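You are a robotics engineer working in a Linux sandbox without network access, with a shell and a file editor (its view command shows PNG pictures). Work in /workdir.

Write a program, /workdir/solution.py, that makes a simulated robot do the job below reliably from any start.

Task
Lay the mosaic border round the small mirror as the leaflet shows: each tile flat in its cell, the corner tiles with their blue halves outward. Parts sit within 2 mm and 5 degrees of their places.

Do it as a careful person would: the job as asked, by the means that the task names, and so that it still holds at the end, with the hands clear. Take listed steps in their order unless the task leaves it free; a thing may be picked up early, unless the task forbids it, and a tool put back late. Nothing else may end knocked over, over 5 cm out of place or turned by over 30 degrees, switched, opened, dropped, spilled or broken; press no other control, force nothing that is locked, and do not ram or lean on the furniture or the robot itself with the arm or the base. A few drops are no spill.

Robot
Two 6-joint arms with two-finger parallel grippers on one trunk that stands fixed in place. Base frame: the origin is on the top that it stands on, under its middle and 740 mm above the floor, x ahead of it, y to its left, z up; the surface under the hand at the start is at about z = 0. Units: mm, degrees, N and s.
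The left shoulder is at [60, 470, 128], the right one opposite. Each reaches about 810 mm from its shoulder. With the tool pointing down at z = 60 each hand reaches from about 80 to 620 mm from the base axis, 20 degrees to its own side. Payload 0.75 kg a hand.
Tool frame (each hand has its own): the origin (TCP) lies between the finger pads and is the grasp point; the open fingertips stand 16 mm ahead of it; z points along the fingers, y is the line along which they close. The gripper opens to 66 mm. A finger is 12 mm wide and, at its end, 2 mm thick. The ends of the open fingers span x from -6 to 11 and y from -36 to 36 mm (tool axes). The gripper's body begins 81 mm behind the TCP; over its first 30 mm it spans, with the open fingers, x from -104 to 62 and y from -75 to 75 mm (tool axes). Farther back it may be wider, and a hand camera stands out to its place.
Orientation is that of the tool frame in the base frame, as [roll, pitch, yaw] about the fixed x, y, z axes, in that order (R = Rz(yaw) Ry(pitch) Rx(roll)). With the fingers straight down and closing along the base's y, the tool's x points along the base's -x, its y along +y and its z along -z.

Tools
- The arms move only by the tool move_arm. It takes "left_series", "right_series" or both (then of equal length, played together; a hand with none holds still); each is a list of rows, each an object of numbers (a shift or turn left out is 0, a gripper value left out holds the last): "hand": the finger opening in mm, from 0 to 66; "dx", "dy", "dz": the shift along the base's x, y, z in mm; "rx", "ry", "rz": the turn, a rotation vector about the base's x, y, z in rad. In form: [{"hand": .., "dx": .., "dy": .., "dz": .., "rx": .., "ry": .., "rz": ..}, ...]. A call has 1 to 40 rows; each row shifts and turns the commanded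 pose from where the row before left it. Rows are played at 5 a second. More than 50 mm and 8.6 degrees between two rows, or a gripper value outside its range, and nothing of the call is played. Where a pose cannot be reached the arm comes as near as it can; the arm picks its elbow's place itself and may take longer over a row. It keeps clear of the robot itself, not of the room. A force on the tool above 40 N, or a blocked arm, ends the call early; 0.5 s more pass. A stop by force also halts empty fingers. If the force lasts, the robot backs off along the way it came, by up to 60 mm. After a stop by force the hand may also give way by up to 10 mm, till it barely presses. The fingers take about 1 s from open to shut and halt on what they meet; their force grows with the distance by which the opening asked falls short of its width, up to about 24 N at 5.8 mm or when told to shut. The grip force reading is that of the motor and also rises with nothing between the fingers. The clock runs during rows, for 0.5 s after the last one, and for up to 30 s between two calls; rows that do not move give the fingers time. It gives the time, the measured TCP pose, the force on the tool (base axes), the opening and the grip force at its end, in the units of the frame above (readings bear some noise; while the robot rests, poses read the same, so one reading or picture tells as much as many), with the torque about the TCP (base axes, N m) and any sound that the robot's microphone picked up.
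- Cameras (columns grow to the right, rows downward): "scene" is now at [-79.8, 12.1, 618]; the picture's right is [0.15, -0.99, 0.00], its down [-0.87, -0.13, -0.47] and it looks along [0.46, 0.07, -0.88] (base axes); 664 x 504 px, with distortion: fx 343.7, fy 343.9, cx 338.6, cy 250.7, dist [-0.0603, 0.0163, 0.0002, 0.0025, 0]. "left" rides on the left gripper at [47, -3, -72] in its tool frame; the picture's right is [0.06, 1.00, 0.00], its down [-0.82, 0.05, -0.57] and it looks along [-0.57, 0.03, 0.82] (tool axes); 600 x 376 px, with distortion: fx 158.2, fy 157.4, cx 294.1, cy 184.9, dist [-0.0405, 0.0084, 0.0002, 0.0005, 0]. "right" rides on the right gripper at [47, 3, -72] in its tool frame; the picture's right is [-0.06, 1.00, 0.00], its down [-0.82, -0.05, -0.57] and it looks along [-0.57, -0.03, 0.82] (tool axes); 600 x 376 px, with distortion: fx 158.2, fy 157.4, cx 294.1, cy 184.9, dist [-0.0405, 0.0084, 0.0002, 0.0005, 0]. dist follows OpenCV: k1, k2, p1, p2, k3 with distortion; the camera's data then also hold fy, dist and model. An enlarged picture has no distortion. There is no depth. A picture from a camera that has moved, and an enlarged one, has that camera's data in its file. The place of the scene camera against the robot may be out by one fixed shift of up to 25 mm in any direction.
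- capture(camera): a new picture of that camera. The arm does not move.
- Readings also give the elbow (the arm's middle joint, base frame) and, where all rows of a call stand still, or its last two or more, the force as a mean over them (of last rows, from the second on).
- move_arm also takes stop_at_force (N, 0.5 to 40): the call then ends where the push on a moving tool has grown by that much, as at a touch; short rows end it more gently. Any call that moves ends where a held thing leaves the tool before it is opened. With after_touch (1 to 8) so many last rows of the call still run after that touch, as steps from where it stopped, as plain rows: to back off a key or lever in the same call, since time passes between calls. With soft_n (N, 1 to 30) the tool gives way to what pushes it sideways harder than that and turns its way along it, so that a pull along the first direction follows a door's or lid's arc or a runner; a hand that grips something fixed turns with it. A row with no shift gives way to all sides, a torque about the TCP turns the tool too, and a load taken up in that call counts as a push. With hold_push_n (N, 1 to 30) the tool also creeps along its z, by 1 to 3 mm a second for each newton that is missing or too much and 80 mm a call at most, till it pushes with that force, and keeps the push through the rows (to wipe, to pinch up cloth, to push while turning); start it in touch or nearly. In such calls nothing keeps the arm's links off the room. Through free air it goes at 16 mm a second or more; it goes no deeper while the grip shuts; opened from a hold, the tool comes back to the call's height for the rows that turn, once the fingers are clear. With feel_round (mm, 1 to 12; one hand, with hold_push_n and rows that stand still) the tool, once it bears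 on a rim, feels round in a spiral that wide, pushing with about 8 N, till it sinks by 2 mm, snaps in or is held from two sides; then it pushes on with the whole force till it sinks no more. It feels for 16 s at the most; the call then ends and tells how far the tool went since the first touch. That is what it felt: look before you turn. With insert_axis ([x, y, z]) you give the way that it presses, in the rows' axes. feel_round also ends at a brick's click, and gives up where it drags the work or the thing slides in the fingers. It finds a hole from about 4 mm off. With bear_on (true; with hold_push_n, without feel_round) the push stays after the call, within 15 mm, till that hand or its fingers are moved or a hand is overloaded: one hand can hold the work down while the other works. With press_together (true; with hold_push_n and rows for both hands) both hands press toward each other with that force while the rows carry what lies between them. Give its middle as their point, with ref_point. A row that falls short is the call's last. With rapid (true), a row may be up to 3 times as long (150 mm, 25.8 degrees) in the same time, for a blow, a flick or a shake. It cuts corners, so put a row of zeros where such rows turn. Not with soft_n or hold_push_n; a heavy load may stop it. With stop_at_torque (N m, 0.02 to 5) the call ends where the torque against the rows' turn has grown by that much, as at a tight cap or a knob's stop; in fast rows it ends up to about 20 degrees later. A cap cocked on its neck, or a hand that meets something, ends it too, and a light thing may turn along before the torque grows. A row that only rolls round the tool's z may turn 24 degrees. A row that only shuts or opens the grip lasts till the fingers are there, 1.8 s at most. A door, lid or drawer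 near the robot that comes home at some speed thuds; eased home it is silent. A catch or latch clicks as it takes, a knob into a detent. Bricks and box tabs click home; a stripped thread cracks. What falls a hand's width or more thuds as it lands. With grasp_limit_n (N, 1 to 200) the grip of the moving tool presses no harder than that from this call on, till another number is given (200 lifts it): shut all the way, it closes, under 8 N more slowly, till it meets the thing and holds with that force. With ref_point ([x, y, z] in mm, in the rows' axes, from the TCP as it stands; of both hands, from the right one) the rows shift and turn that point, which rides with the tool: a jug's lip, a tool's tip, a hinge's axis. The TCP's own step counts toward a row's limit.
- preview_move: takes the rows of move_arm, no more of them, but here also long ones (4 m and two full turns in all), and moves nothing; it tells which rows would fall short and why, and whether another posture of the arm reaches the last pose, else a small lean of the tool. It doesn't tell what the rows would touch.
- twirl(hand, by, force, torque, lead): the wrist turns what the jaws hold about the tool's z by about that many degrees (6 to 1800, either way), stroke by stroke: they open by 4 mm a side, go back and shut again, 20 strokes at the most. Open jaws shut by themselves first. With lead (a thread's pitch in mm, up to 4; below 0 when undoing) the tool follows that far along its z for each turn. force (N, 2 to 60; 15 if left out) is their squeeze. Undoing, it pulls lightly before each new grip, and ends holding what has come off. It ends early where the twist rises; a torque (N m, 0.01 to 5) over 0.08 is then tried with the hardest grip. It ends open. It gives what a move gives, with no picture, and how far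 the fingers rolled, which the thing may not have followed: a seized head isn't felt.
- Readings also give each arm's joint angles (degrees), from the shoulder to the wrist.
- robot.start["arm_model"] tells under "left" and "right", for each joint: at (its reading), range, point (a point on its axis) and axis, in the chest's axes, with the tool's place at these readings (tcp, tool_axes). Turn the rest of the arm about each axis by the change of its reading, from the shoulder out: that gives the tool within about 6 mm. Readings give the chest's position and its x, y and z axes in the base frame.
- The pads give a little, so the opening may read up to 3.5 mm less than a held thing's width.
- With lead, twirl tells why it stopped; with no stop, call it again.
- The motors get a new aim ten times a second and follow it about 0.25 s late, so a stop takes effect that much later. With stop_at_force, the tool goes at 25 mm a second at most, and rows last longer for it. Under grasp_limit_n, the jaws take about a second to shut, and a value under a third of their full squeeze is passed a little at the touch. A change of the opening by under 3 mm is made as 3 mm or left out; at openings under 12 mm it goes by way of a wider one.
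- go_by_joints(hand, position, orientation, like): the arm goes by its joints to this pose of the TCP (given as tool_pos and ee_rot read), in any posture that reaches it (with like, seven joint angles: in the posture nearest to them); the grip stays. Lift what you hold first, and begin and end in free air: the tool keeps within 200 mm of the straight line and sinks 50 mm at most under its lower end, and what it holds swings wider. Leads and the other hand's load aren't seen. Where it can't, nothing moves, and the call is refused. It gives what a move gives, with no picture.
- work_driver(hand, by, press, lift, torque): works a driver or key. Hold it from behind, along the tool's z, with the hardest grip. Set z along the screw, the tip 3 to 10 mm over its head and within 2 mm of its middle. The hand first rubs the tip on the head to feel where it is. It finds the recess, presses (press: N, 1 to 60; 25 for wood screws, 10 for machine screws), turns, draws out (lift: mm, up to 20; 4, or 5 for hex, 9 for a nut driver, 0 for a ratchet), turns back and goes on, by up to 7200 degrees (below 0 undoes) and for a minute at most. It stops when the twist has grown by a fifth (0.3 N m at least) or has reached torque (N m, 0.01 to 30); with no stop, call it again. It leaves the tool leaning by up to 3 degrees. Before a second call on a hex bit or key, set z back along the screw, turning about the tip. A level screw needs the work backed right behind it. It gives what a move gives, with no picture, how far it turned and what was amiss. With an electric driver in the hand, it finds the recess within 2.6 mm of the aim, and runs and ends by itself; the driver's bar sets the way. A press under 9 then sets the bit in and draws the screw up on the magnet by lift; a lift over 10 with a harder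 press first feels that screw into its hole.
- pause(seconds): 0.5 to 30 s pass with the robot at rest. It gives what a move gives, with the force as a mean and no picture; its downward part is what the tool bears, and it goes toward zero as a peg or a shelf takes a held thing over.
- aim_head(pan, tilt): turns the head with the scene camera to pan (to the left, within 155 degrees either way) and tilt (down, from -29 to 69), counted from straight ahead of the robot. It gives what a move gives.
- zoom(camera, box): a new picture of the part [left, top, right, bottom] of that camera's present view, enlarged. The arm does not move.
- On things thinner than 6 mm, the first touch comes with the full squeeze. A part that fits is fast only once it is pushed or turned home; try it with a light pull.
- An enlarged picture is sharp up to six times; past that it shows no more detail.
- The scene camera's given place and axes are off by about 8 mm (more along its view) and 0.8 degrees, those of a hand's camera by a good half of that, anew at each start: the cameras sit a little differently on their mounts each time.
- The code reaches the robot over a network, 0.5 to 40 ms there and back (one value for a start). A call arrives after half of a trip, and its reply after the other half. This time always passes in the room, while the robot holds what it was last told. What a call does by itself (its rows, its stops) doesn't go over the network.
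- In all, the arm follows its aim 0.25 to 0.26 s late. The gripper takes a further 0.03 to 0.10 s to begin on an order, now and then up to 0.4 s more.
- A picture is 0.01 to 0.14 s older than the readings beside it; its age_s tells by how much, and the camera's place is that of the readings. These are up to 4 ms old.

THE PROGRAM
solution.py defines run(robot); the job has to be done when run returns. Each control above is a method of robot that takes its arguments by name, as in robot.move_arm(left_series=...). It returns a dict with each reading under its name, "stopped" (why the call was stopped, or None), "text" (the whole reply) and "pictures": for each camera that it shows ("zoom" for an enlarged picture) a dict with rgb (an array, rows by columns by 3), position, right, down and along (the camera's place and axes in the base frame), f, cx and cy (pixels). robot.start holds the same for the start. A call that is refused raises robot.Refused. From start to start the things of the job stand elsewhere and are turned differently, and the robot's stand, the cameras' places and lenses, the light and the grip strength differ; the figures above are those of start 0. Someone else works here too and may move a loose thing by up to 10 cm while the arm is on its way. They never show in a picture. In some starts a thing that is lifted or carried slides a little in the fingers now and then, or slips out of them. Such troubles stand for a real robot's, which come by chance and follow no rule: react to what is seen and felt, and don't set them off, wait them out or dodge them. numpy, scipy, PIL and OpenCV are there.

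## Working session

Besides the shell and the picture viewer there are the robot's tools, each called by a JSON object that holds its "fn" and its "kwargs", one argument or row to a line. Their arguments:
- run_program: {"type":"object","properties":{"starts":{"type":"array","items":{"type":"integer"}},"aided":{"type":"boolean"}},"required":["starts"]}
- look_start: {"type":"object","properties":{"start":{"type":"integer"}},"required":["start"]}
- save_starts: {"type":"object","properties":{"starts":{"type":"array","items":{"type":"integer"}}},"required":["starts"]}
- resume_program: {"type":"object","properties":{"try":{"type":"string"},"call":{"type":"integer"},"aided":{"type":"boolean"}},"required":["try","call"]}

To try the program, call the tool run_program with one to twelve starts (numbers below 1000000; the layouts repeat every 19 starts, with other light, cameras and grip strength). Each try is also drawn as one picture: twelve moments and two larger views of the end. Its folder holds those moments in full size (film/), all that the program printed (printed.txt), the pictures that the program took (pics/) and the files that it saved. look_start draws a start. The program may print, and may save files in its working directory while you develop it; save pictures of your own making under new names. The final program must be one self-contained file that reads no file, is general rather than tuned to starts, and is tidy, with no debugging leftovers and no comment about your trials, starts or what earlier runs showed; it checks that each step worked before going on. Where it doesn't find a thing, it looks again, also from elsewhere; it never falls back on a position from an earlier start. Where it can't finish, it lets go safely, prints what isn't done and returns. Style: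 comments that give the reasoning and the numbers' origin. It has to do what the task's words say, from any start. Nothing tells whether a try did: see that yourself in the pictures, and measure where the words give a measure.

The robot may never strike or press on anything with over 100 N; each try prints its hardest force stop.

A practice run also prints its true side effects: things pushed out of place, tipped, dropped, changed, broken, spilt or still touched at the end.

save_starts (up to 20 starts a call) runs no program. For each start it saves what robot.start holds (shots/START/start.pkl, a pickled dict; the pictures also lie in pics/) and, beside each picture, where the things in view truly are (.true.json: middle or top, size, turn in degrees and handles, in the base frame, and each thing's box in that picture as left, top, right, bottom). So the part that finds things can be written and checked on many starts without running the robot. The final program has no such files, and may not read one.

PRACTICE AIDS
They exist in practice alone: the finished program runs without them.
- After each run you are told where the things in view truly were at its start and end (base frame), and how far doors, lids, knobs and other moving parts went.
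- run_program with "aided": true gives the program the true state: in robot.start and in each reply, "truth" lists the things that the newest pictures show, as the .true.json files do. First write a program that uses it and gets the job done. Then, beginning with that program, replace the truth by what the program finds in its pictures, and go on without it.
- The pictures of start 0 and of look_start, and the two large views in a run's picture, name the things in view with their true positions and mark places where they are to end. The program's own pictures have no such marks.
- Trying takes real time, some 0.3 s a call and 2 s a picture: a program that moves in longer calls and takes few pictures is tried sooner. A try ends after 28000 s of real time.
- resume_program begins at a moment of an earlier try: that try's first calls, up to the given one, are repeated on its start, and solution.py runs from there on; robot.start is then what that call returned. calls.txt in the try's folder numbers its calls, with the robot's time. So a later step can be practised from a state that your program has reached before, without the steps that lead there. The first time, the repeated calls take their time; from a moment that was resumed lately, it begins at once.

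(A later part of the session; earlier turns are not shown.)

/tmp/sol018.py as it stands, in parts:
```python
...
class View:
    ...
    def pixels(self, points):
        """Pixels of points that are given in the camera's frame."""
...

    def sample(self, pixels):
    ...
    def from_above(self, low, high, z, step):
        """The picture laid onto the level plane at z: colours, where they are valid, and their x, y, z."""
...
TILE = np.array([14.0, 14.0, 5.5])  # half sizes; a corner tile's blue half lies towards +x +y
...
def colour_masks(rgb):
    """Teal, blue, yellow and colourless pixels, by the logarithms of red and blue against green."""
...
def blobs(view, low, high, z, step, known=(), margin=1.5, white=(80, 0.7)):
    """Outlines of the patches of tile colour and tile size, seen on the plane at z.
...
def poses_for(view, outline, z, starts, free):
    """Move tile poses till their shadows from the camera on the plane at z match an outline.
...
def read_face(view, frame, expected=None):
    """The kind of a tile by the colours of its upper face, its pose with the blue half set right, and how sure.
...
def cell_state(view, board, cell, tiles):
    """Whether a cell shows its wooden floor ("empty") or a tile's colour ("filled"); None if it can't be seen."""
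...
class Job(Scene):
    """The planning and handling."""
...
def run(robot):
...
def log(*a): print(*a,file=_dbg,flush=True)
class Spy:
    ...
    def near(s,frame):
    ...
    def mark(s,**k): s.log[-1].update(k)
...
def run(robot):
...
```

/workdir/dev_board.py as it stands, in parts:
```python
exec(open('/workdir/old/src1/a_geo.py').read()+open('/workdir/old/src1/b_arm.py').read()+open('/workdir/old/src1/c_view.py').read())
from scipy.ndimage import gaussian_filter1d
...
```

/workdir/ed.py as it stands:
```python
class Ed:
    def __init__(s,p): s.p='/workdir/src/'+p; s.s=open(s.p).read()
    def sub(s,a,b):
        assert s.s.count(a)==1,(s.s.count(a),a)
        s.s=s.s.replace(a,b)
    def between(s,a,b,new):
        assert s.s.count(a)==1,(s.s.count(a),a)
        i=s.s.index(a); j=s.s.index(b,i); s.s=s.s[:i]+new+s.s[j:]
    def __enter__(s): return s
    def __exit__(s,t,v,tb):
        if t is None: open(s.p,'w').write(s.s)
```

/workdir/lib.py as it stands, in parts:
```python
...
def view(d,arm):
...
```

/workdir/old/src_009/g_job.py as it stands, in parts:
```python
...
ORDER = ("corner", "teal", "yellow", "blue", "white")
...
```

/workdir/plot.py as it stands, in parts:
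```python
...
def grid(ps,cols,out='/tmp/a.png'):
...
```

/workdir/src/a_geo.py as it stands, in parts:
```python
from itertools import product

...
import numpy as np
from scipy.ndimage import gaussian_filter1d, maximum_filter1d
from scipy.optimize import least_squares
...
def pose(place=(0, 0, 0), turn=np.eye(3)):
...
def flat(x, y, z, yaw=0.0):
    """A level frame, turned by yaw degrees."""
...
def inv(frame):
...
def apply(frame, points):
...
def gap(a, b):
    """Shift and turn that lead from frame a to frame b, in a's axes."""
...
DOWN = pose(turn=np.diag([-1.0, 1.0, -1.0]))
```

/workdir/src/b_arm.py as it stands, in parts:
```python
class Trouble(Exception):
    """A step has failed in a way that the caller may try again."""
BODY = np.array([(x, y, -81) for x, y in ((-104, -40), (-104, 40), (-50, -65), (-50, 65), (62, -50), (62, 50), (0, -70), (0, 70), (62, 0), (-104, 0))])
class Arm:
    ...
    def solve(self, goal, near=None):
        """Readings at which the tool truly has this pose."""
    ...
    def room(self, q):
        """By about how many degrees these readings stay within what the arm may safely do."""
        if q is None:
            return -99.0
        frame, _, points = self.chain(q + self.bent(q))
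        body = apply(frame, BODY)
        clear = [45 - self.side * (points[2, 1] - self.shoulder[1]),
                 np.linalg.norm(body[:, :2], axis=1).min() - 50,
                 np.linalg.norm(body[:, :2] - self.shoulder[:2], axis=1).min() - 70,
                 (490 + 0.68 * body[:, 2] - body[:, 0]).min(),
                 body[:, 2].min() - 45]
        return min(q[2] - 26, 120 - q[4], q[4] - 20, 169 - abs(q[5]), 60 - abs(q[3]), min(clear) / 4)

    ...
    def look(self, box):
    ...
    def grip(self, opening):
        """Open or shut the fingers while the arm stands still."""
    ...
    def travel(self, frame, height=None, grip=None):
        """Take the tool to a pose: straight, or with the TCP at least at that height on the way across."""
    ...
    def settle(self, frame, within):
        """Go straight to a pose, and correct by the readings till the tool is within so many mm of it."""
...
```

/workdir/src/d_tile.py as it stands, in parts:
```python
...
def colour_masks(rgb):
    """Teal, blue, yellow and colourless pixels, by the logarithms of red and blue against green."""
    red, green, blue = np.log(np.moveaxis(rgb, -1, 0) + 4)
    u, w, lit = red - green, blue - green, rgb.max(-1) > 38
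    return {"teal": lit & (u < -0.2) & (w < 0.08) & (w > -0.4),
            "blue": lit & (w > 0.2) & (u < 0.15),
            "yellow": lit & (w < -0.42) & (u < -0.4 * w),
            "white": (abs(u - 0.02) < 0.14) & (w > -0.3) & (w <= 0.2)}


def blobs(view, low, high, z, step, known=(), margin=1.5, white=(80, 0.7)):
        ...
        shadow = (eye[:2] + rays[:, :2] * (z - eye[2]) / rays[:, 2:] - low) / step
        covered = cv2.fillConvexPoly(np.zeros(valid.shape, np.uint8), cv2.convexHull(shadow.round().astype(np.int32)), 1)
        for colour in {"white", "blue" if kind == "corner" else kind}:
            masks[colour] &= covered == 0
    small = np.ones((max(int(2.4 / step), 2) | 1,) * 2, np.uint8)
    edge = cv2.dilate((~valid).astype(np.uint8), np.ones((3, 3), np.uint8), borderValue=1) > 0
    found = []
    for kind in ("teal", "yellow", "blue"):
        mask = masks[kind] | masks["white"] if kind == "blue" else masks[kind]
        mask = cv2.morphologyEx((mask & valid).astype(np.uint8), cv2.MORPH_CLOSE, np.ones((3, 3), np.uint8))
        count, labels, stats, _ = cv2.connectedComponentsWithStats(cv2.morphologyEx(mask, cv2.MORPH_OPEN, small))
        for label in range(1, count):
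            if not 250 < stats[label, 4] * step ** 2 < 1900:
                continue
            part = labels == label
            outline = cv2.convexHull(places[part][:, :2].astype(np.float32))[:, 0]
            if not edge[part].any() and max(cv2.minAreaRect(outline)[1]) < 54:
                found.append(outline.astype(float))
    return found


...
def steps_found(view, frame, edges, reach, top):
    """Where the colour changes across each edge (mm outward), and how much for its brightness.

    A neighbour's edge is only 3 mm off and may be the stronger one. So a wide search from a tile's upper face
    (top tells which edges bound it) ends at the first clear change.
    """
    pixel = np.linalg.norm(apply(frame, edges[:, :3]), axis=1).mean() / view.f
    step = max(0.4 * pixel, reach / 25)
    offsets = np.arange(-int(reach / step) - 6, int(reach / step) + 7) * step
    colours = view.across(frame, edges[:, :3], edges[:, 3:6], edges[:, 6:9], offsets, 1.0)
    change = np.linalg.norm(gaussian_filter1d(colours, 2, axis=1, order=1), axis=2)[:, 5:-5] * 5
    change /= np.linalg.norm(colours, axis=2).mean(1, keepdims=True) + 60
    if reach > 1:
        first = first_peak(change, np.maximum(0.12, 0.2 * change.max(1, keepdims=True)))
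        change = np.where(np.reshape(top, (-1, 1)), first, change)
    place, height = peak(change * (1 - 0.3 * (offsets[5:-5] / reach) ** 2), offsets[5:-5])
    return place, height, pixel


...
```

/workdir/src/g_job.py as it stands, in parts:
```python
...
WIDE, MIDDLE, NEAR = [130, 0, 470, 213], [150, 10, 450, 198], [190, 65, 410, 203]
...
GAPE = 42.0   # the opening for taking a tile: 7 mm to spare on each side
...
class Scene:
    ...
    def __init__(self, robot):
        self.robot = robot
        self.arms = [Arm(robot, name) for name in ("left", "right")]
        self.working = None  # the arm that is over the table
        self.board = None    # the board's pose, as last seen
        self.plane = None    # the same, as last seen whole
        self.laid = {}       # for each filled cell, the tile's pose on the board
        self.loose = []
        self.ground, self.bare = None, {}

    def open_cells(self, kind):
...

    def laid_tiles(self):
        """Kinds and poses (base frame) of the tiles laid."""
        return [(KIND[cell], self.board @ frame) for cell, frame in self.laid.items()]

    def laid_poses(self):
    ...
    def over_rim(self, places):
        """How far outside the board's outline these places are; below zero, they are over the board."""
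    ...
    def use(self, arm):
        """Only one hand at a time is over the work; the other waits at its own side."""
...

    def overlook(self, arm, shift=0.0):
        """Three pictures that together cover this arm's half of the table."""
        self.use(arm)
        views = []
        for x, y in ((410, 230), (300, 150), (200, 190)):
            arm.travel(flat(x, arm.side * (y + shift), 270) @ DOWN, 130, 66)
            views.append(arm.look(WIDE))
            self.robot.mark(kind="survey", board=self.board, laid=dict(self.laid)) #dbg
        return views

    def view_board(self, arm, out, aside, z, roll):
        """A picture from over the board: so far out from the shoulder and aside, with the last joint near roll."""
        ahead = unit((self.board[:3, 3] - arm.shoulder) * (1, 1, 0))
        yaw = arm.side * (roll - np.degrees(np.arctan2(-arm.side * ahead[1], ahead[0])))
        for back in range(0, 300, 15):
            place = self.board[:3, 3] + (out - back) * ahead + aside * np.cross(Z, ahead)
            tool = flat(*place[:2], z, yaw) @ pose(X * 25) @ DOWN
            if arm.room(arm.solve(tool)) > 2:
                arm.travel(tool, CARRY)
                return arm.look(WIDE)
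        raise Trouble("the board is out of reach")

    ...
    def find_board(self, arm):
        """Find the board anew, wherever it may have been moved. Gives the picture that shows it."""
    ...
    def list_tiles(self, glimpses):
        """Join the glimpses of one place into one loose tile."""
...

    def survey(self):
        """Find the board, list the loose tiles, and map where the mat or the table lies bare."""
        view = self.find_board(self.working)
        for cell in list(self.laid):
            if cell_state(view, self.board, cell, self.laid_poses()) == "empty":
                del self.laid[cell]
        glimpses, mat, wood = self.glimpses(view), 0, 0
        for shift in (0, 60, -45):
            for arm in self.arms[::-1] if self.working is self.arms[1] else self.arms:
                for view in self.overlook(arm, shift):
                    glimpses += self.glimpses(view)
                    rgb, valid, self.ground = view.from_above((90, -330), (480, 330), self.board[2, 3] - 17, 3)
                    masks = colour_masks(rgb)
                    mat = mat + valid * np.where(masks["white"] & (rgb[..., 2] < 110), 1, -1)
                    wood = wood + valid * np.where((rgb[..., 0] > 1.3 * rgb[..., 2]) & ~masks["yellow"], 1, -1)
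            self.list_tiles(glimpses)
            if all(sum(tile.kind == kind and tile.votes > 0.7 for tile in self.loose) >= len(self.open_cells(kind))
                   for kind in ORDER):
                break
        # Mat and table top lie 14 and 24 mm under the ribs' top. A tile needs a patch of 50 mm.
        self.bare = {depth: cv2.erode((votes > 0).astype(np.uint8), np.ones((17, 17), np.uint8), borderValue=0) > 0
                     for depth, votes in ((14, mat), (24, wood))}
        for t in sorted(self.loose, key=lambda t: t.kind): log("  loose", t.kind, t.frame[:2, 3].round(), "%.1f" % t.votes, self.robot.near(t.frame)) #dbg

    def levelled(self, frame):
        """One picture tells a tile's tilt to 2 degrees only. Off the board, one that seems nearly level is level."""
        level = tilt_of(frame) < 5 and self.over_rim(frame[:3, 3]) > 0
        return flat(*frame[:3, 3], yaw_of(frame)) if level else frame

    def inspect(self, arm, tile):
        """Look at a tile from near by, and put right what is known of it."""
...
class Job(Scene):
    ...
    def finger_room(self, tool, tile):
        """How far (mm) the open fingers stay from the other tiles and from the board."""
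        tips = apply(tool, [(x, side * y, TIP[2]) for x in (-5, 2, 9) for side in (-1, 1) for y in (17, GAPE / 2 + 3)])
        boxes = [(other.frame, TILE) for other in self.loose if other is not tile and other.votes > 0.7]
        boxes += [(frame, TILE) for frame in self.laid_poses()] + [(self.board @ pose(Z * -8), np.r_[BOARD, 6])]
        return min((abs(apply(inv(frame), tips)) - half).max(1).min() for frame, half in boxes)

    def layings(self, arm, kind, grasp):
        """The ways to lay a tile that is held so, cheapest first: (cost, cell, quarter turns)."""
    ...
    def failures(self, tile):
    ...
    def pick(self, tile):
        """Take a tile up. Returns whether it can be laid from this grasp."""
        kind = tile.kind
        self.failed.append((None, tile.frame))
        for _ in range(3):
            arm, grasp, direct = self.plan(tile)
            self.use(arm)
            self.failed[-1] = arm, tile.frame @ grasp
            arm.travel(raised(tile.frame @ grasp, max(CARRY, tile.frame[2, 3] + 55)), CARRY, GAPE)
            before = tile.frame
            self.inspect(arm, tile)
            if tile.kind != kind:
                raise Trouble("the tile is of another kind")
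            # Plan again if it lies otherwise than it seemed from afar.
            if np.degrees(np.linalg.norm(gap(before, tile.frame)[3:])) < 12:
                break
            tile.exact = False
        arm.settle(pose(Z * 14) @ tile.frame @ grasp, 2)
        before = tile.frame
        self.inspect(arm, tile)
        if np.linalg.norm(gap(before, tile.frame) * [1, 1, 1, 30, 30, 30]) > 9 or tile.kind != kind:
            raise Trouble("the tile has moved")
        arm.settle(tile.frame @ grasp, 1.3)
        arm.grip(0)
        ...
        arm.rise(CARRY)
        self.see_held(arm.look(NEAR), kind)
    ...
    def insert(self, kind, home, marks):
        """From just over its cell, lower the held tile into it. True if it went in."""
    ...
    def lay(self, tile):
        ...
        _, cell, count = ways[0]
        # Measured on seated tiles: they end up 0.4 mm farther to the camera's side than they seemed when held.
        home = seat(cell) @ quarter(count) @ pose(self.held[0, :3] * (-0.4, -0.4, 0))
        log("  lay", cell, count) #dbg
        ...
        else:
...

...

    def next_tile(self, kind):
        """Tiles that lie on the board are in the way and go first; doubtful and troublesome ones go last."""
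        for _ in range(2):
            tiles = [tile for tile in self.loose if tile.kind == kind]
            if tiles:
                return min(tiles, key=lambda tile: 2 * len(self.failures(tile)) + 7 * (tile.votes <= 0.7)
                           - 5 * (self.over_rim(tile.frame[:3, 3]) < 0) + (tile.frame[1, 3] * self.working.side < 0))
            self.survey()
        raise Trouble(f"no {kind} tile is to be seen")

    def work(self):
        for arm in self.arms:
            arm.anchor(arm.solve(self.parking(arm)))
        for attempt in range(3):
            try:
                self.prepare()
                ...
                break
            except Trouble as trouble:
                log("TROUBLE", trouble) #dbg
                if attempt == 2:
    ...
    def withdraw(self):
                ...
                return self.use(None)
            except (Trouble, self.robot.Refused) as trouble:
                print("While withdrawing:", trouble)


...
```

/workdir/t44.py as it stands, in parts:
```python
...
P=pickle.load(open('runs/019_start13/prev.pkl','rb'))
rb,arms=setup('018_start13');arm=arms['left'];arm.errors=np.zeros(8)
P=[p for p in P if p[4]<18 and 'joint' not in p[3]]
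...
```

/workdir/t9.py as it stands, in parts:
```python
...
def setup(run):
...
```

```bash
cd /workdir; cat lib.py; cat plot.py
```

```text
import glob as _g
exec(''.join(open(f).read() for f in sorted(_g.glob('/workdir/src/[a-w]_*.py'))))
from dat import *
log=print
from plot import panel,grid
np.set_printoptions(precision=2,suppress=True,linewidth=220)
class Rb:
    def __init__(s,run):
        s.L,s.Z=loadlog(run);s.start=dict(s.L[0])
        n=int(run.split('start')[1].split('_')[0])
        s.start.setdefault('pictures',None)
        s.start['pictures']=s.L[0].get('cams') or pickle.load(open(f'/workdir/shots/{n}/start.pkl','rb'))['pictures']
def view(d,arm):
    arm.read(d['read']);return View(pic(d),arm)
def draw(v,frame,kind,im,col=(0,0,255),s=1):
    T=inv(v.camera)@frame;e=tile_edges(inv(T)[:3,3],kind)
    for a,b in zip(v.pixels(apply(T,e[:,:3]-e[:,3:6]*.6)),v.pixels(apply(T,e[:,:3]+e[:,3:6]*.6))):
        cv2.line(im,tuple(int(x) for x in ((a+.5)*s-.5)*16),tuple(int(x) for x in ((b+.5)*s-.5)*16),col,1,cv2.LINE_AA,4)
def bgr(v,s=1): return cv2.resize(v.rgb.clip(0,255).astype(np.uint8)[...,::-1].copy(),None,fx=s,fy=s,interpolation=cv2.INTER_CUBIC)
import numpy as np, cv2
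COL=[(200,80,0),(0,120,255),(0,160,0),(0,0,220),(160,0,160),(90,90,90),(160,160,0),(0,0,0)]
def panel(series,w=520,h=330,title='',lines=True):
    im=np.full((h,w,3),255,np.uint8)
    S=[(np.arange(len(s)),np.asarray(s,float)) if not isinstance(s,tuple) else (np.asarray(s[0],float),np.asarray(s[1],float)) for s in series]
    xs=np.concatenate([s[0] for s in S]);ys=np.concatenate([s[1] for s in S])
    x0,x1,y0,y1=np.nanmin(xs),np.nanmax(xs),np.nanmin(ys),np.nanmax(ys)
    if y1==y0:y1+=1
    if x1==x0:x1+=1
    X=lambda x:(50+(x-x0)/(x1-x0)*(w-60)).astype(int); Y=lambda y:(h-20-(y-y0)/(y1-y0)*(h-40)).astype(int)
    for v in np.linspace(y0,y1,5):
        y=int(Y(np.array(v)));cv2.line(im,(50,y),(w-10,y),(225,225,225));cv2.putText(im,'%.4g'%v,(0,y+4),0,0.38,(0,0,0))
    for v in np.linspace(x0,x1,5):
        x=int(X(np.array(v)));cv2.line(im,(x,20),(x,h-20),(225,225,225));cv2.putText(im,'%.4g'%v,(x-20,h-5),0,0.38,(0,0,0))
    for k,(x,y) in enumerate(S):
        ok=np.isfinite(y);p=np.c_[X(x[ok]),Y(y[ok])].astype(np.int32)
        if lines:cv2.polylines(im,[p],False,COL[k%8],1,cv2.LINE_AA)
        for a in p:cv2.circle(im,tuple(int(v) for v in a),2,COL[k%8],-1)
    cv2.putText(im,title,(60,14),0,0.5,(0,0,0))
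    return im
def grid(ps,cols,out='/tmp/a.png'):
    h=max(p.shape[0] for p in ps);w=max(p.shape[1] for p in ps)
    W=np.zeros((h*((len(ps)+cols-1)//cols),w*min(cols,len(ps)),3),np.uint8)
    for j,p in enumerate(ps): W[h*(j//cols):h*(j//cols)+p.shape[0],w*(j%cols):w*(j%cols)+p.shape[1]]=p
    cv2.imwrite(out,W)
```

```bash
cd /workdir && cat > t45.py <<'EOF'
# mat maps from the first survey
from t9 import *
import os
def one(run):
    rb,arms=setup(run)
    first=[d['n'] for d in rb.Z if d['kind']=='tile'][0];cal=[d['n'] for d in rb.L if 'cal' in d][0]
    board=[d for d in rb.Z if d['kind']=='tile'][0]['board']
    V=[view(d,arms[d['hand']]) for d in rb.Z if cal<d['n']<first and d['kind'] in('survey',)][:6]
    mat=0;s=0;c=0
    for v in V:
        rgb,valid,ground=v.from_above((30,-480),(560,500),board[2,3]-17,2)
        m=colour_masks(rgb);mat=mat+valid*np.where(m['white']&(rgb[...,2]<110),1,-1);s=s+rgb*valid[...,None];c=c+valid
    im=(s/np.maximum(c,1)[...,None]).clip(0,255).astype(np.uint8)[...,::-1].copy()
    mk=cv2.morphologyEx((mat>0).astype(np.uint8),cv2.MORPH_OPEN,np.ones((7,7),np.uint8))
    n,lab,st,_=cv2.connectedComponentsWithStats(mk)
    big=np.isin(lab,[i for i in range(1,n) if st[i,4]*4>8000])
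    r=cv2.minAreaRect(ground[big][:,:2].astype(np.float32))
    b=((cv2.boxPoints(r)-(30,-480))/2).round().astype(np.int32)
    im2=np.dstack([(mat>0)*120+big*100]*3).astype(np.uint8)
    for i in (im,im2): cv2.polylines(i,[b],True,(0,0,255),1)
    cv2.putText(im,run[4:],(5,20),0,.6,(255,255,255))
    print(run,np.round(r[0]),np.round(r[1]),round(r[2],1))
    return np.hstack([im,im2])
runs=sys.argv[1:] or ['018_start11','018_start13','018_start14','018_start18','018_start8','018_start9']
grid([one(r) for r in runs],3)
EOF
python3 t45.py
```

```text
018_start11 [249.  10.] [414. 978.] 0.6
018_start13 [228.   8.] [978. 357.] 89.4
018_start14 [307. 106.] [386. 861.] 15.1
018_start18 [247.  11.] [415. 979.] 0.8
018_start8 [246.   9.] [411. 978.] 0.1
018_start9 [250.   9.] [978. 412.] 90.0
```

View /tmp/a.png

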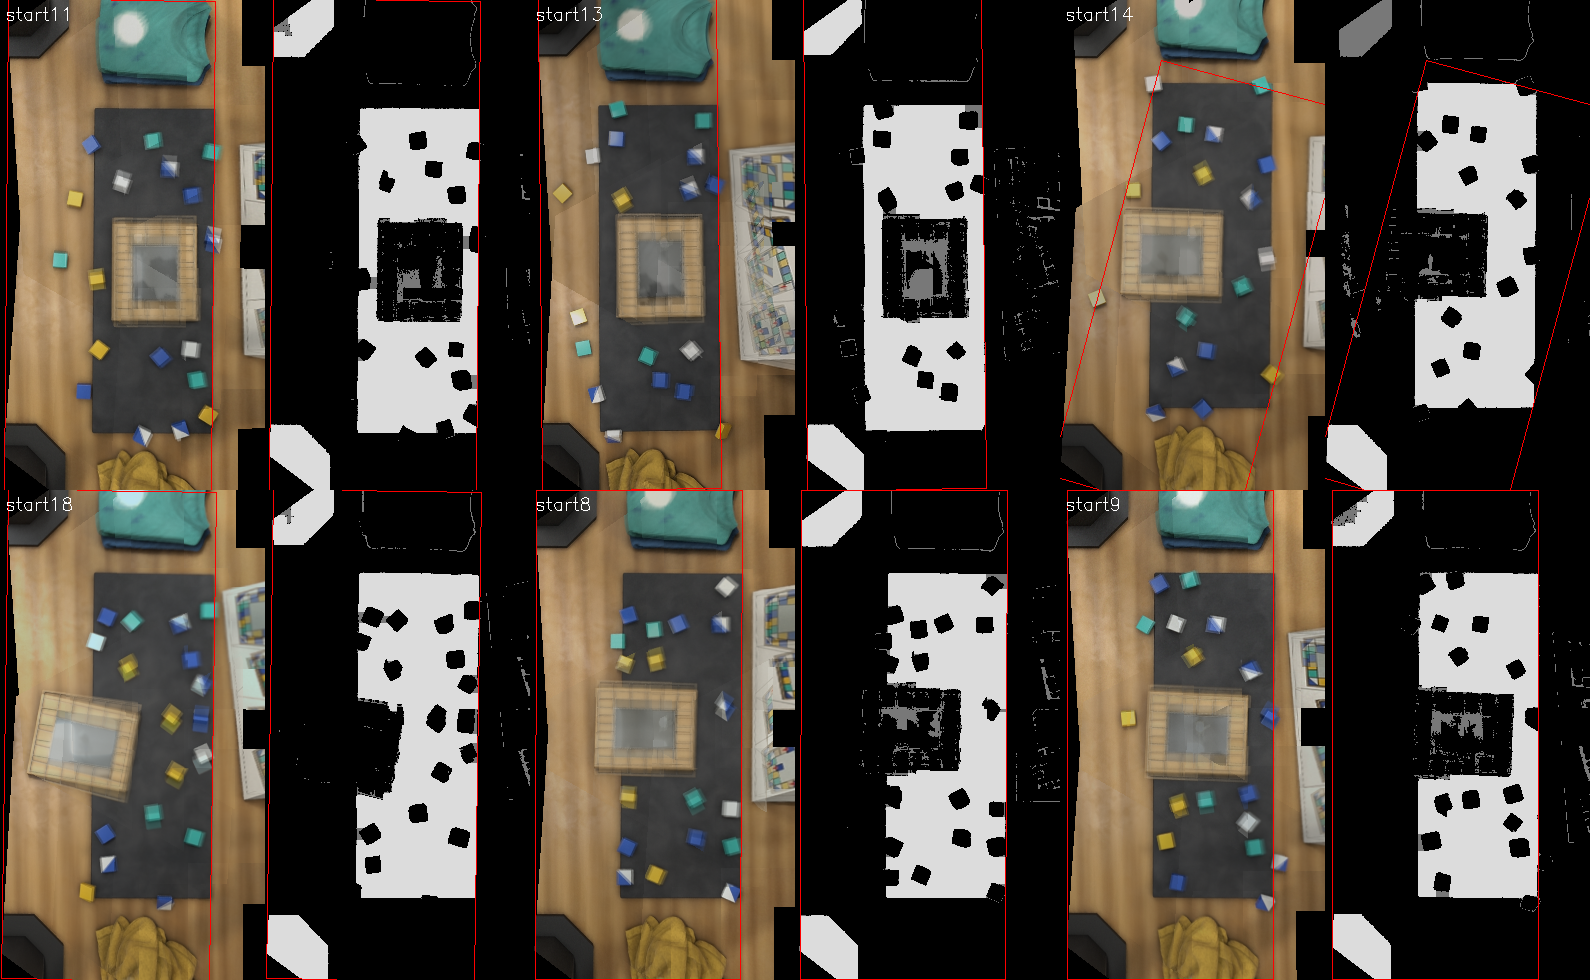

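```bash
cd /workdir && python3 t41.py 018_start13 124 155 8 && time python3 t42.py
```

```text
51 [204.73 170.45  52.57] [134.58 103.13  63.59]
64 [220.57 215.18 212.33] [161.08 133.1   98.78]
70 [216.55 199.9  139.66] [158.07 131.42 100.76]
90 [215.35 207.72 164.75] [150.45 122.19  86.93]
184 [206.39 175.29  53.93] [138.63 106.72  65.84]
197 [219.82 215.28 211.39] [157.86 130.06  96.64]
203 [220.25 203.68 142.31] [160.9  134.05 102.89]
223 [220.45 213.61 175.41] [155.08 126.25  89.85]
279 [220.34 215.02 212.48] [161.97 133.52  99.2 ]
299 [220.7  215.22 155.42] [173.58 144.52 110.95]
305 [220.12 214.67 178.75] [161.78 131.49  93.78]
327 [220.21 214.87 212.88] [163.41 135.15 100.59]
347 [203.97 187.79 129.77] [149.11 123.89  94.72]
353 [218.32 210.72 166.83] [153.55 124.48  88.81]
377 [220.4  215.11 213.33] [170.55 141.08 104.82]
397 [215.87 199.43 139.51] [157.82 131.5  100.46]
016_start1 truth 18 votes 35 | weak teal [131.0, 203.0, 6.0] as teal 0.9 | false 
016_start10 truth 15 votes 34 | MISS corner [454.0, 339.0, 13.0] | false white[ 246. -287.]2.0 blue[ 236. -188.]2.0 yellow[ 182. -161.]1.0 white[191. -26.]0.8
016_start12 truth 17 votes 37 | weak yellow [108.0, -99.0, 6.0] as yellow 1.0 | false white[ 302. -251.]3.0
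016_start18 truth 15 votes 31 |  | false yellow[370. -20.]3.0 blue[ 243. -226.]2.0
016_start5 truth 16 votes 39 | weak teal [465.0, -267.0, 12.0] as teal 0.8 | false blue[ 213. -287.]2.0 white[ 250. -229.]2.0
016_start7 truth 15 votes 36 | weak corner [472.0, 333.0, 6.0] as corner 0.9; weak teal [465.0, -300.0, 12.0] as teal 0.8 | false yellow[ 339. -142.]4.0 blue[ 254. -258.]2.0 white[ 206. -215.]2.0 white[304. -79.]1.0
017_start10 truth 15 votes 34 | MISS corner [454.0, 339.0, 13.0] | false blue[ 237. -187.]2.0 yellow[ 183. -160.]1.0 white[ 248. -286.]2.0 white[191. -25.]0.9
017_start12 truth 17 votes 36 |  | false white[ 302. -252.]3.0
017_start18 truth 15 votes 31 | WRONG corner [382.0, -215.0, 16.0] as blue 1.2 | false yellow[370. -18.]4.0 blue[ 243. -225.]1.9
017_start2 truth 15 votes 37 | weak blue [209.0, 331.0, 13.0] as blue 0.5 | false yellow[203. -43.]2.9 white[ 199. -297.]1.7 blue[ 189. -231.]1.8
017_start4 truth 15 votes 37 | weak corner [262.0, 338.0, 13.0] as corner 0.7 | false white[ 421. -283.]2.0 blue[ 242. -300.]2.0
017_start6 truth 15 votes 38 | weak blue [453.0, 341.0, 12.0] as blue 0.5 | false yellow[ 332. -134.]4.0 white[ 285. -258.]3.0 blue[ 220. -298.]2.0
018_start11 truth 15 votes 38 |  | false blue[ 212. -190.]2.0 white[ 272. -113.]3.1 yellow[179. -87.]1.9
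018_start13 truth 17 votes 32 | weak corner [159.0, 306.0, 13.0] as corner 0.9; weak corner [193.0, 389.0, 12.0] as corner 0.3; WRONG yellow [124.0, 155.0, 6.0] as white 0.3; weak yellow [411.0, 381.0, 13.0] as yellow 0.4 | false white[ 156. -170.]1.0
018_start14 truth 17 votes 36 | weak yellow [109.0, 116.0, 6.0] as yellow 0.7 | false white[ 216. -310.]1.8
018_start18 truth 15 votes 31 |  | false yellow[370. -19.]4.0 blue[ 242. -225.]2.0
018_start8 truth 15 votes 37 | weak corner [434.0, 319.0, 16.0] as corner 1.0 | false white[ 417. -284.]2.0 blue[ 226. -228.]2.0 yellow[ 219. -133.]1.6
018_start9 truth 15 votes 37 | weak corner [438.0, 339.0, 13.0] as corner 0.6; weak corner [466.0, 261.0, 11.0] as corner 0.9 | false yellow[ 294. -148.]2.9 blue[ 227. -288.]2.0 white[ 259. -212.]2.0
real	0m9.486s
user	0m16.624s
sys	0m1.419s
```

View /tmp/a.png

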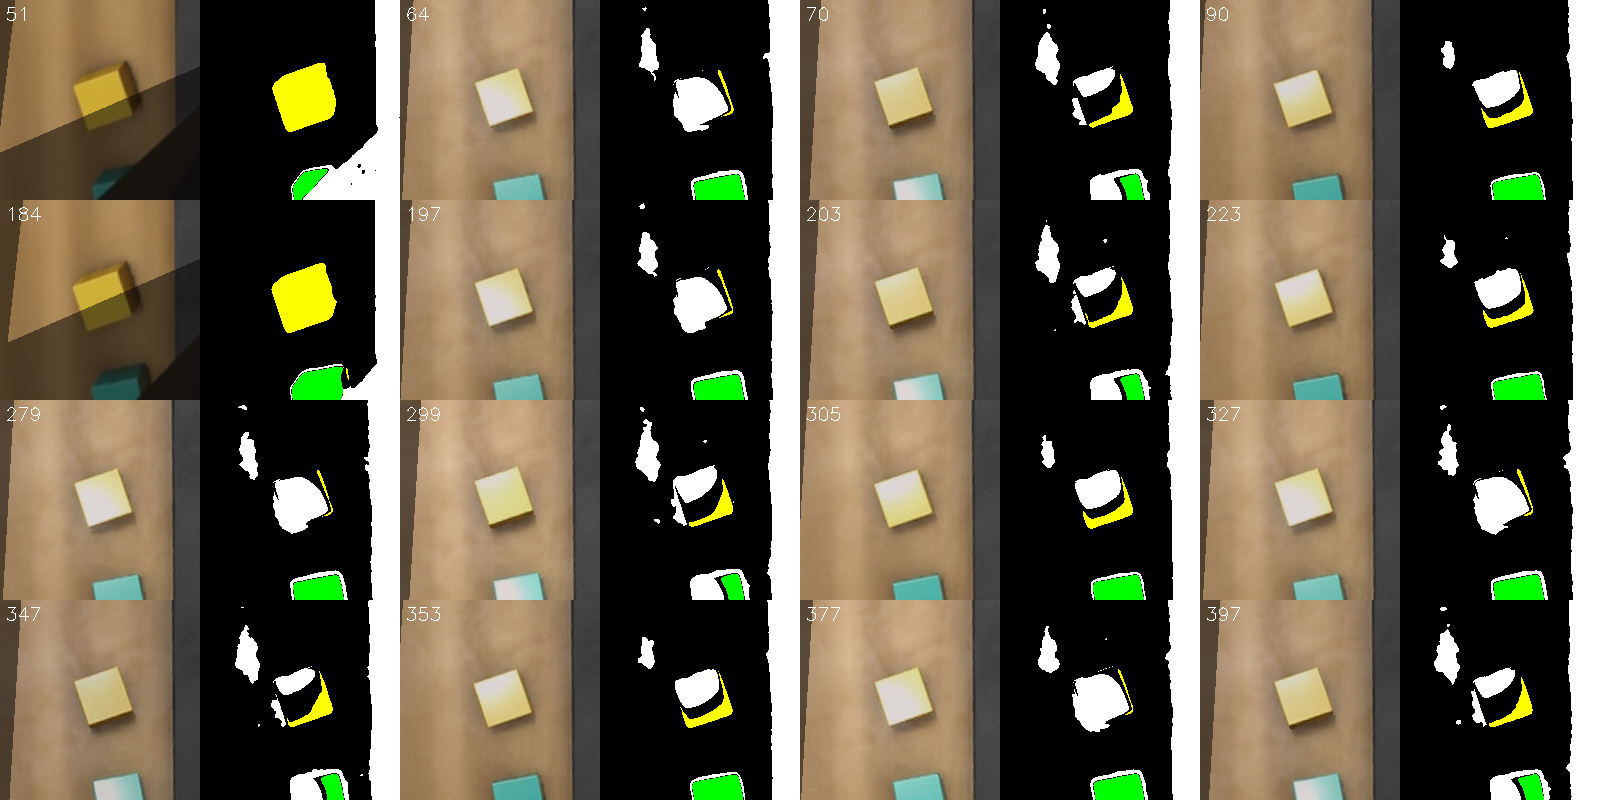

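```bash
cd /workdir && cp -r src old/src_018 && cat > /tmp/e1.py <<'EOF'
import sys; sys.path.insert(0,'/workdir')
from ed import Ed
with Ed('b_arm.py') as e:
    e.sub('''        body = apply(frame, BODY)
''','''        body, shoulder = apply(frame, BODY), apply(inv(frame), self.shoulder)
''')
    e.sub('''                 np.linalg.norm(body[:, :2] - self.shoulder[:2], axis=1).min() - 70,
''','''                 0.4 * (np.hypot(*shoulder[:2]) - 135 + 0.25 * max(shoulder[2], -200)),
''')
with Ed('d_tile.py') as e:
    e.sub('''            "yellow": lit & (w < -0.42) & (u < -0.4 * w),
''','''            "yellow": lit & (w < -0.42) & (u < -0.4 * w) | (rgb[..., 1] > 170) & (w < -0.17) & (u < -0.28 * w),
''')
    e.sub('''        mask = masks[kind] | masks["white"] if kind == "blue" else masks[kind]
''','''        # White goes with blue, as on a corner tile. On the others, glare may turn a part of the face bright white.
        mask = masks[kind] | masks["white"] & (kind == "blue" or rgb[..., 1] > 185)
''')
    e.sub('''            if not edge[part].any() and max(cv2.minAreaRect(outline)[1]) < 54:
''','''            if (not edge[part].any() and max(cv2.minAreaRect(outline)[1]) < 54
                    and (kind == "blue" or masks[kind][part].mean() > 0.1)):
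''')
with Ed('g_job.py') as e:
    e.between('''    def overlook(self, arm, shift=0.0):''','''    def view_board(''','''    def overlook(self, arm, outward=0, yaw=0):
        """Three pictures that together cover this arm's half of the table."""
        self.use(arm)
        views = []
        for x, y in ((410, 230), (300, 150), (200, 190)):
            tool = flat(x, arm.side * (y + outward), 270, arm.side * yaw) @ DOWN
            if arm.room(arm.solve(tool)) > -1:
                arm.travel(tool, 130, 66)
                views.append(arm.look(WIDE))
                self.robot.mark(kind="survey", board=self.board, laid=dict(self.laid)) #dbg
        return views

''')
    e.between('''    def survey(self):''','''    def levelled(''','''    def map_ground(self, views):
        """Find the mat's outline, and where mat or table lie bare for a patch of 50 mm."""
        grey = wood = 0
        for view in views:
            rgb, valid, self.ground = view.from_above((90, -420), (490, 420), self.board[2, 3] - 17, 3)
            masks = colour_masks(rgb)
            grey = grey + valid * np.where(masks["white"] & (rgb[..., 2] < 110), 1, -1)
            wood = wood + valid * np.where((rgb[..., 0] > 1.3 * rgb[..., 2]) & ~masks["yellow"], 1, -1)
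        # Mat and table top lie 14 and 24 mm under the ribs' top.
        self.bare = {depth: cv2.erode(np.uint8((votes > 0) & (abs(self.ground[..., 1]) < 330)), np.ones((17, 17), np.uint8),
                                      borderValue=0) > 0 for depth, votes in ((14, grey), (24, wood))}
        # The board may cut the mat in two; the arms' feet are grey too, but less than 100 cm2 of them is on this map.
        _, labels, stats, _ = cv2.connectedComponentsWithStats(
            cv2.morphologyEx(np.uint8(grey > 0), cv2.MORPH_OPEN, np.ones((5, 5), np.uint8)))
        mat = self.ground[(labels > 0) & (stats[labels, 4] * 3 ** 2 > 10000)]
        if len(mat):
            middle, size, yaw = cv2.minAreaRect(mat[:, :2].astype(np.float32))
            self.mat = [(flat(*middle, self.board[2, 3] - 19, yaw), np.r_[np.array(size) / 2 + 1.5, 5])]
            log("  mat", np.round(middle), np.round(size), round(yaw, 1)) #dbg

    def survey(self):
        """Find the board, list the loose tiles and map the ground. While tiles are missing, look from new places."""
        view = self.find_board(self.working)
        for cell in list(self.laid):
            if cell_state(view, self.board, cell, self.laid_poses()) == "empty":
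                del self.laid[cell]
        glimpses, views = self.glimpses(view), []
        for again in range(3):
            site = next(self.other_sites) if again else (0, 0)
            for arm in self.arms[::-1] if self.working is self.arms[1] else self.arms:
                for view in self.overlook(arm, *site):
                    glimpses += self.glimpses(view)
                    views.append(view)
            self.list_tiles(glimpses)
            if all(self.surplus(kind) >= 0 for kind in ORDER):
                break
        self.map_ground(views)
        for t in sorted(self.loose, key=lambda t: t.kind): log("  loose", t.kind, t.frame[:2, 3].round(), "%.1f" % t.votes, self.robot.near(t.frame)) #dbg

''')
    e.sub('''        self.ground, self.bare = None, {}
''','''        self.ground, self.bare, self.mat = None, {}, []  # see map_ground
        self.other_sites = cycle(((110, 0), (-60, 35), (50, -40), (-120, 0), (120, 60), (-20, -70)))  # see overlook
''')
    e.sub('''    def laid_tiles(self):''','''    def surplus(self, kind):
        """How many more tiles of a kind have been seen than there are cells open for them."""
        return sum(tile.kind == kind and tile.votes > 0.7 for tile in self.loose) - len(self.open_cells(kind))

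    def laid_tiles(self):''')
    e.sub('''        """How far (mm) the open fingers stay from the other tiles and from the board."""''','''        """How far (mm) the open fingers stay from the other tiles, the board and the mat."""''')
    e.sub('''for frame, half in boxes)

    def layings''','''for frame, half in boxes + self.mat)

    def layings''')
    e.between('''            before = tile.frame
            self.inspect(arm, tile)
            if tile.kind != kind:''','''        arm.settle(pose(Z * 14)''','''            before = tile.frame
            self.inspect(arm, tile)
            if tile.kind != kind:
                raise Trouble("the tile is of another kind")
            # Plan again if it lies otherwise than it seemed from afar, or leaves the fingers less room.
            room = self.finger_room(tile.frame @ grasp, tile)
            if np.degrees(np.linalg.norm(gap(before, tile.frame)[3:])) > 12:
                tile.exact = False
            elif room > min(self.finger_room(before @ grasp, tile) - 1, 2):
                break
        if room < 2:
            arm.grip(GAPE - 6)
''')
    e.between('''    def next_tile(self, kind):''','''    def work(self):''','''    def next_tile(self, kind):
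        """Tiles that lie on the board are in the way and go first; doubtful and troublesome ones go last."""
        if all(tile.kind != kind for tile in self.loose):
            self.survey()
        # From afar, the one that is missing may have passed for another kind; a look from near by will tell.
        tiles = ([tile for tile in self.loose if tile.kind == kind]
                 or [tile for tile in self.loose if tile.votes <= 0.7 or self.surplus(tile.kind) > 0])
        if not tiles:
            raise Trouble(f"no {kind} tile is to be seen")
        tile = min(tiles, key=lambda tile: 2 * len(self.failures(tile)) + 7 * (tile.votes <= 0.7)
                   - 5 * (self.over_rim(tile.frame[:3, 3]) < 0) + (tile.frame[1, 3] * self.working.side < 0))
        tile.kind = kind
        return tile

''')
    e.sub('''            except Trouble as trouble:
                log("TROUBLE", trouble, "call"''','''            except (Trouble, self.robot.Refused) as trouble:
                log("TROUBLE", trouble, "call"''')
    e.sub('''they end up 0.4 mm farther''','''they end up 0.5 mm farther''')
    e.sub('''(-0.4, -0.4, 0)''','''(-0.5, -0.5, 0)''')
with Ed('a_geo.py') as e:
    e.sub('from itertools import product','from itertools import cycle, product')
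    e.sub('gaussian_filter1d, maximum_filter1d','gaussian_filter1d')
EOF
python3 /tmp/e1.py && ./build.sh && python3 t42.py | cut -c1-260
```

```text
1658 solution.py
016_start1 truth 18 votes 35 | weak teal [131.0, 203.0, 6.0] as teal 0.9 | false 
016_start10 truth 15 votes 35 | MISS corner [454.0, 339.0, 13.0] | false yellow[ 185. -160.]2.0 white[ 246. -287.]2.0 blue[ 236. -188.]2.0 white[191. -26.]0.8
016_start12 truth 17 votes 37 | weak yellow [108.0, -99.0, 6.0] as yellow 1.0 | false white[ 302. -251.]3.0
016_start18 truth 15 votes 31 |  | false yellow[370. -20.]3.0 blue[ 243. -226.]2.0
016_start5 truth 16 votes 40 | weak teal [465.0, -267.0, 12.0] as teal 0.8 | false blue[ 213. -287.]2.0 white[ 250. -229.]2.0
016_start7 truth 15 votes 36 | weak corner [472.0, 333.0, 6.0] as corner 0.9; weak teal [465.0, -300.0, 12.0] as teal 0.8 | false yellow[ 339. -142.]4.0 blue[ 254. -258.]2.0 white[ 206. -215.]2.0 white[304. -79.]1.0
017_start10 truth 15 votes 35 | MISS corner [454.0, 339.0, 13.0] | false blue[ 237. -187.]2.0 yellow[ 183. -160.]2.0 white[ 248. -286.]2.0 white[191. -25.]0.9
017_start12 truth 17 votes 36 |  | false white[ 302. -252.]3.0
017_start18 truth 15 votes 31 | WRONG corner [382.0, -215.0, 16.0] as blue 1.2 | false yellow[370. -18.]4.0 blue[ 243. -225.]1.9
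017_start2 truth 15 votes 37 | weak blue [209.0, 331.0, 13.0] as blue 0.5 | false yellow[203. -43.]2.9 white[ 199. -297.]1.7 blue[ 189. -231.]1.8
017_start4 truth 15 votes 37 | weak corner [262.0, 338.0, 13.0] as corner 0.7 | false white[ 421. -283.]2.0 blue[ 242. -300.]2.0 yellow[154. 112.]0.8
017_start6 truth 15 votes 38 | weak blue [453.0, 341.0, 12.0] as blue 0.5 | false yellow[ 332. -134.]4.0 white[ 285. -258.]3.0 blue[ 220. -298.]2.0
018_start11 truth 15 votes 38 |  | false blue[ 212. -190.]2.0 white[ 272. -113.]3.1 yellow[179. -87.]1.9
018_start13 truth 17 votes 33 | weak corner [159.0, 306.0, 13.0] as corner 0.9; weak corner [193.0, 389.0, 12.0] as corner 0.3; WRONG yellow [124.0, 155.0, 6.0] as corner 0.6; weak yellow [411.0, 381.0, 13.0] as yellow 0.4 | false white[ 156. -170.]1.0
018_start14 truth 17 votes 36 | weak yellow [109.0, 116.0, 6.0] as yellow 0.7 | false white[ 216. -310.]1.8
018_start18 truth 15 votes 31 |  | false yellow[370. -19.]4.0 blue[ 242. -225.]2.0
018_start8 truth 15 votes 38 | weak corner [434.0, 319.0, 16.0] as corner 1.0 | false white[ 417. -284.]2.0 blue[ 226. -228.]2.0 yellow[ 219. -133.]2.0
018_start9 truth 15 votes 37 | weak corner [438.0, 339.0, 13.0] as corner 0.6; weak corner [466.0, 261.0, 11.0] as corner 0.9 | false yellow[ 293. -147.]3.0 blue[ 227. -288.]2.0 white[ 259. -212.]2.0
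```

```bash
cd /workdir && cat > t46.py <<'EOF'
from t9 import *
run=sys.argv[1];p=np.array([float(a) for a in sys.argv[2:4]]);hi=int(sys.argv[4])
rb,arms=setup(run);job=Job.__new__(Job);job.laid={}
job.board=[d for d in rb.Z if d['kind']=='tile'][0]['board']
ims=[]
for d in rb.Z:
    if d['kind'] in('find','survey') and d['n']<hi and d.get('board') is not None:
        v=view(d,arms[d['hand']]);eye,level=v.camera[:3,3],job.board[2,3]-7
        for o in blobs(v,(30,-480),(560,500),level,1.2,[],4):
            if np.linalg.norm(o.mean(0)-p)<30:
                middle=np.r_[(o.max(0)+o.min(0))/2,level];z=level-2
                middle = eye + (middle - eye) * (z - eye[2]) / (level - eye[2])
                error,frame=poses_for(v,o,level,[flat(*middle,y) for y in(0,30,60)],np.array([1,1,0,0,0,1]))[0]
                spots = np.array([(x, y, TILE[2]) for x in np.arange(-10.5, 11, 3) for y in np.arange(-10.5, 11, 3)])
                m=colour_masks(v.sample(v.pixels(apply(inv(v.camera)@frame,spots))[None])[0])
                print(d['n'],cv2.minAreaRect(o.astype(np.float32))[1],'err %.1f'%error,read_face(v,frame)[::2],{k:round(x.mean(),2) for k,x in m.items()})
EOF
python3 t46.py 018_start13 124 155 410
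```

```text
64 (27.701553344726562, 27.322093963623047) err 1.8 ('corner', np.float64(0.5)) {'teal': np.float64(0.0), 'blue': np.float64(0.0), 'yellow': np.float64(0.42), 'white': np.float64(0.84)}
64 (25.80419158935547, 24.286287307739258) err 4.3 ('white', np.float64(0.5546875)) {'teal': np.float64(0.0), 'blue': np.float64(0.0), 'yellow': np.float64(0.27), 'white': np.float64(0.95)}
70 (28.081037521362305, 26.942617416381836) err 2.2 ('yellow', np.float64(0.921875)) {'teal': np.float64(0.0), 'blue': np.float64(0.0), 'yellow': np.float64(0.92), 'white': np.float64(0.28)}
90 (27.322093963623047, 28.46050453186035) err 1.3 ('yellow', np.float64(0.671875)) {'teal': np.float64(0.0), 'blue': np.float64(0.0), 'yellow': np.float64(0.67), 'white': np.float64(0.55)}
90 (16.317354202270508, 25.424711227416992) err 6.5 ('yellow', np.float64(0.359375)) {'teal': np.float64(0.0), 'blue': np.float64(0.0), 'yellow': np.float64(0.36), 'white': np.float64(0.64)}
197 (27.322071075439453, 26.942615509033203) err 2.0 ('corner', np.float64(0.5)) {'teal': np.float64(0.0), 'blue': np.float64(0.0), 'yellow': np.float64(0.42), 'white': np.float64(0.84)}
197 (26.18365478515625, 23.527347564697266) err 4.5 ('white', np.float64(0.484375)) {'teal': np.float64(0.0), 'blue': np.float64(0.0), 'yellow': np.float64(0.25), 'white': np.float64(0.86)}
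203 (28.081037521362305, 27.701557159423828) err 2.0 ('yellow', np.float64(0.921875)) {'teal': np.float64(0.0), 'blue': np.float64(0.0), 'yellow': np.float64(0.92), 'white': np.float64(0.28)}
223 (27.322093963623047, 28.460508346557617) err 1.5 ('yellow', np.float64(0.59375)) {'teal': np.float64(0.0), 'blue': np.float64(0.0), 'yellow': np.float64(0.59), 'white': np.float64(0.58)}
223 (17.326372146606445, 25.52821159362793) err 6.2 ('corner', np.float64(0.39285714285714285)) {'teal': np.float64(0.0), 'blue': np.float64(0.0), 'yellow': np.float64(0.3), 'white': np.float64(0.72)}
279 (27.58539390563965, 27.240577697753906) err 1.9 ('corner', np.float64(0.5)) {'teal': np.float64(0.0), 'blue': np.float64(0.0), 'yellow': np.float64(0.34), 'white': np.float64(0.89)}
279 (26.18366050720215, 25.045230865478516) err 4.0 ('white', np.float64(0.59375)) {'teal': np.float64(0.0), 'blue': np.float64(0.0), 'yellow': np.float64(0.25), 'white': np.float64(0.97)}
299 (28.460485458374023, 27.32209014892578) err 2.2 ('yellow', np.float64(0.828125)) {'teal': np.float64(0.0), 'blue': np.float64(0.0), 'yellow': np.float64(0.83), 'white': np.float64(0.42)}
299 (13.623591423034668, 24.157285690307617) err 8.9 ('yellow', np.float64(0.484375)) {'teal': np.float64(0.0), 'blue': np.float64(0.0), 'yellow': np.float64(0.48), 'white': np.float64(0.52)}
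305 (27.70156478881836, 28.83995819091797) err 1.4 ('yellow', np.float64(0.578125)) {'teal': np.float64(0.0), 'blue': np.float64(0.0), 'yellow': np.float64(0.58), 'white': np.float64(0.56)}
305 (16.696826934814453, 25.424718856811523) err 6.4 ('corner', np.float64(0.375)) {'teal': np.float64(0.0), 'blue': np.float64(0.0), 'yellow': np.float64(0.3), 'white': np.float64(0.69)}
327 (27.322071075439453, 27.322092056274414) err 1.8 ('corner', np.float64(0.5)) {'teal': np.float64(0.0), 'blue': np.float64(0.0), 'yellow': np.float64(0.36), 'white': np.float64(0.89)}
327 (25.804183959960938, 25.045236587524414) err 4.1 ('white', np.float64(0.609375)) {'teal': np.float64(0.0), 'blue': np.float64(0.0), 'yellow': np.float64(0.22), 'white': np.float64(0.94)}
347 (27.70156478881836, 26.942604064941406) err 2.4 ('yellow', np.float64(0.9375)) {'teal': np.float64(0.0), 'blue': np.float64(0.0), 'yellow': np.float64(0.94), 'white': np.float64(0.27)}
353 (27.322093963623047, 28.46051025390625) err 1.3 ('yellow', np.float64(0.671875)) {'teal': np.float64(0.0), 'blue': np.float64(0.0), 'yellow': np.float64(0.67), 'white': np.float64(0.55)}
353 (16.573028564453125, 25.561784744262695) err 6.5 ('corner', np.float64(0.35714285714285715)) {'teal': np.float64(0.0), 'blue': np.float64(0.0), 'yellow': np.float64(0.31), 'white': np.float64(0.62)}
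377 (27.70154571533203, 27.322093963623047) err 1.8 ('corner', np.float64(0.5)) {'teal': np.float64(0.0), 'blue': np.float64(0.0), 'yellow': np.float64(0.3), 'white': np.float64(0.94)}
377 (26.18365478515625, 25.045238494873047) err 3.6 ('white', np.float64(0.7265625)) {'teal': np.float64(0.0), 'blue': np.float64(0.0), 'yellow': np.float64(0.17), 'white': np.float64(0.98)}
397 (27.70156478881836, 26.94261360168457) err 2.4 ('yellow', np.float64(0.921875)) {'teal': np.float64(0.0), 'blue': np.float64(0.0), 'yellow': np.float64(0.92), 'white': np.float64(0.33)}
403 (26.94261932373047, 28.46050453186035) err 1.6 ('yellow', np.float64(0.671875)) {'teal': np.float64(0.0), 'blue': np.float64(0.0), 'yellow': np.float64(0.67), 'white': np.float64(0.55)}
403 (16.31734275817871, 25.424732208251953) err 6.6 ('corner', np.float64(0.35714285714285715)) {'teal': np.float64(0.0), 'blue': np.float64(0.0), 'yellow': np.float64(0.33), 'white': np.float64(0.59)}
```

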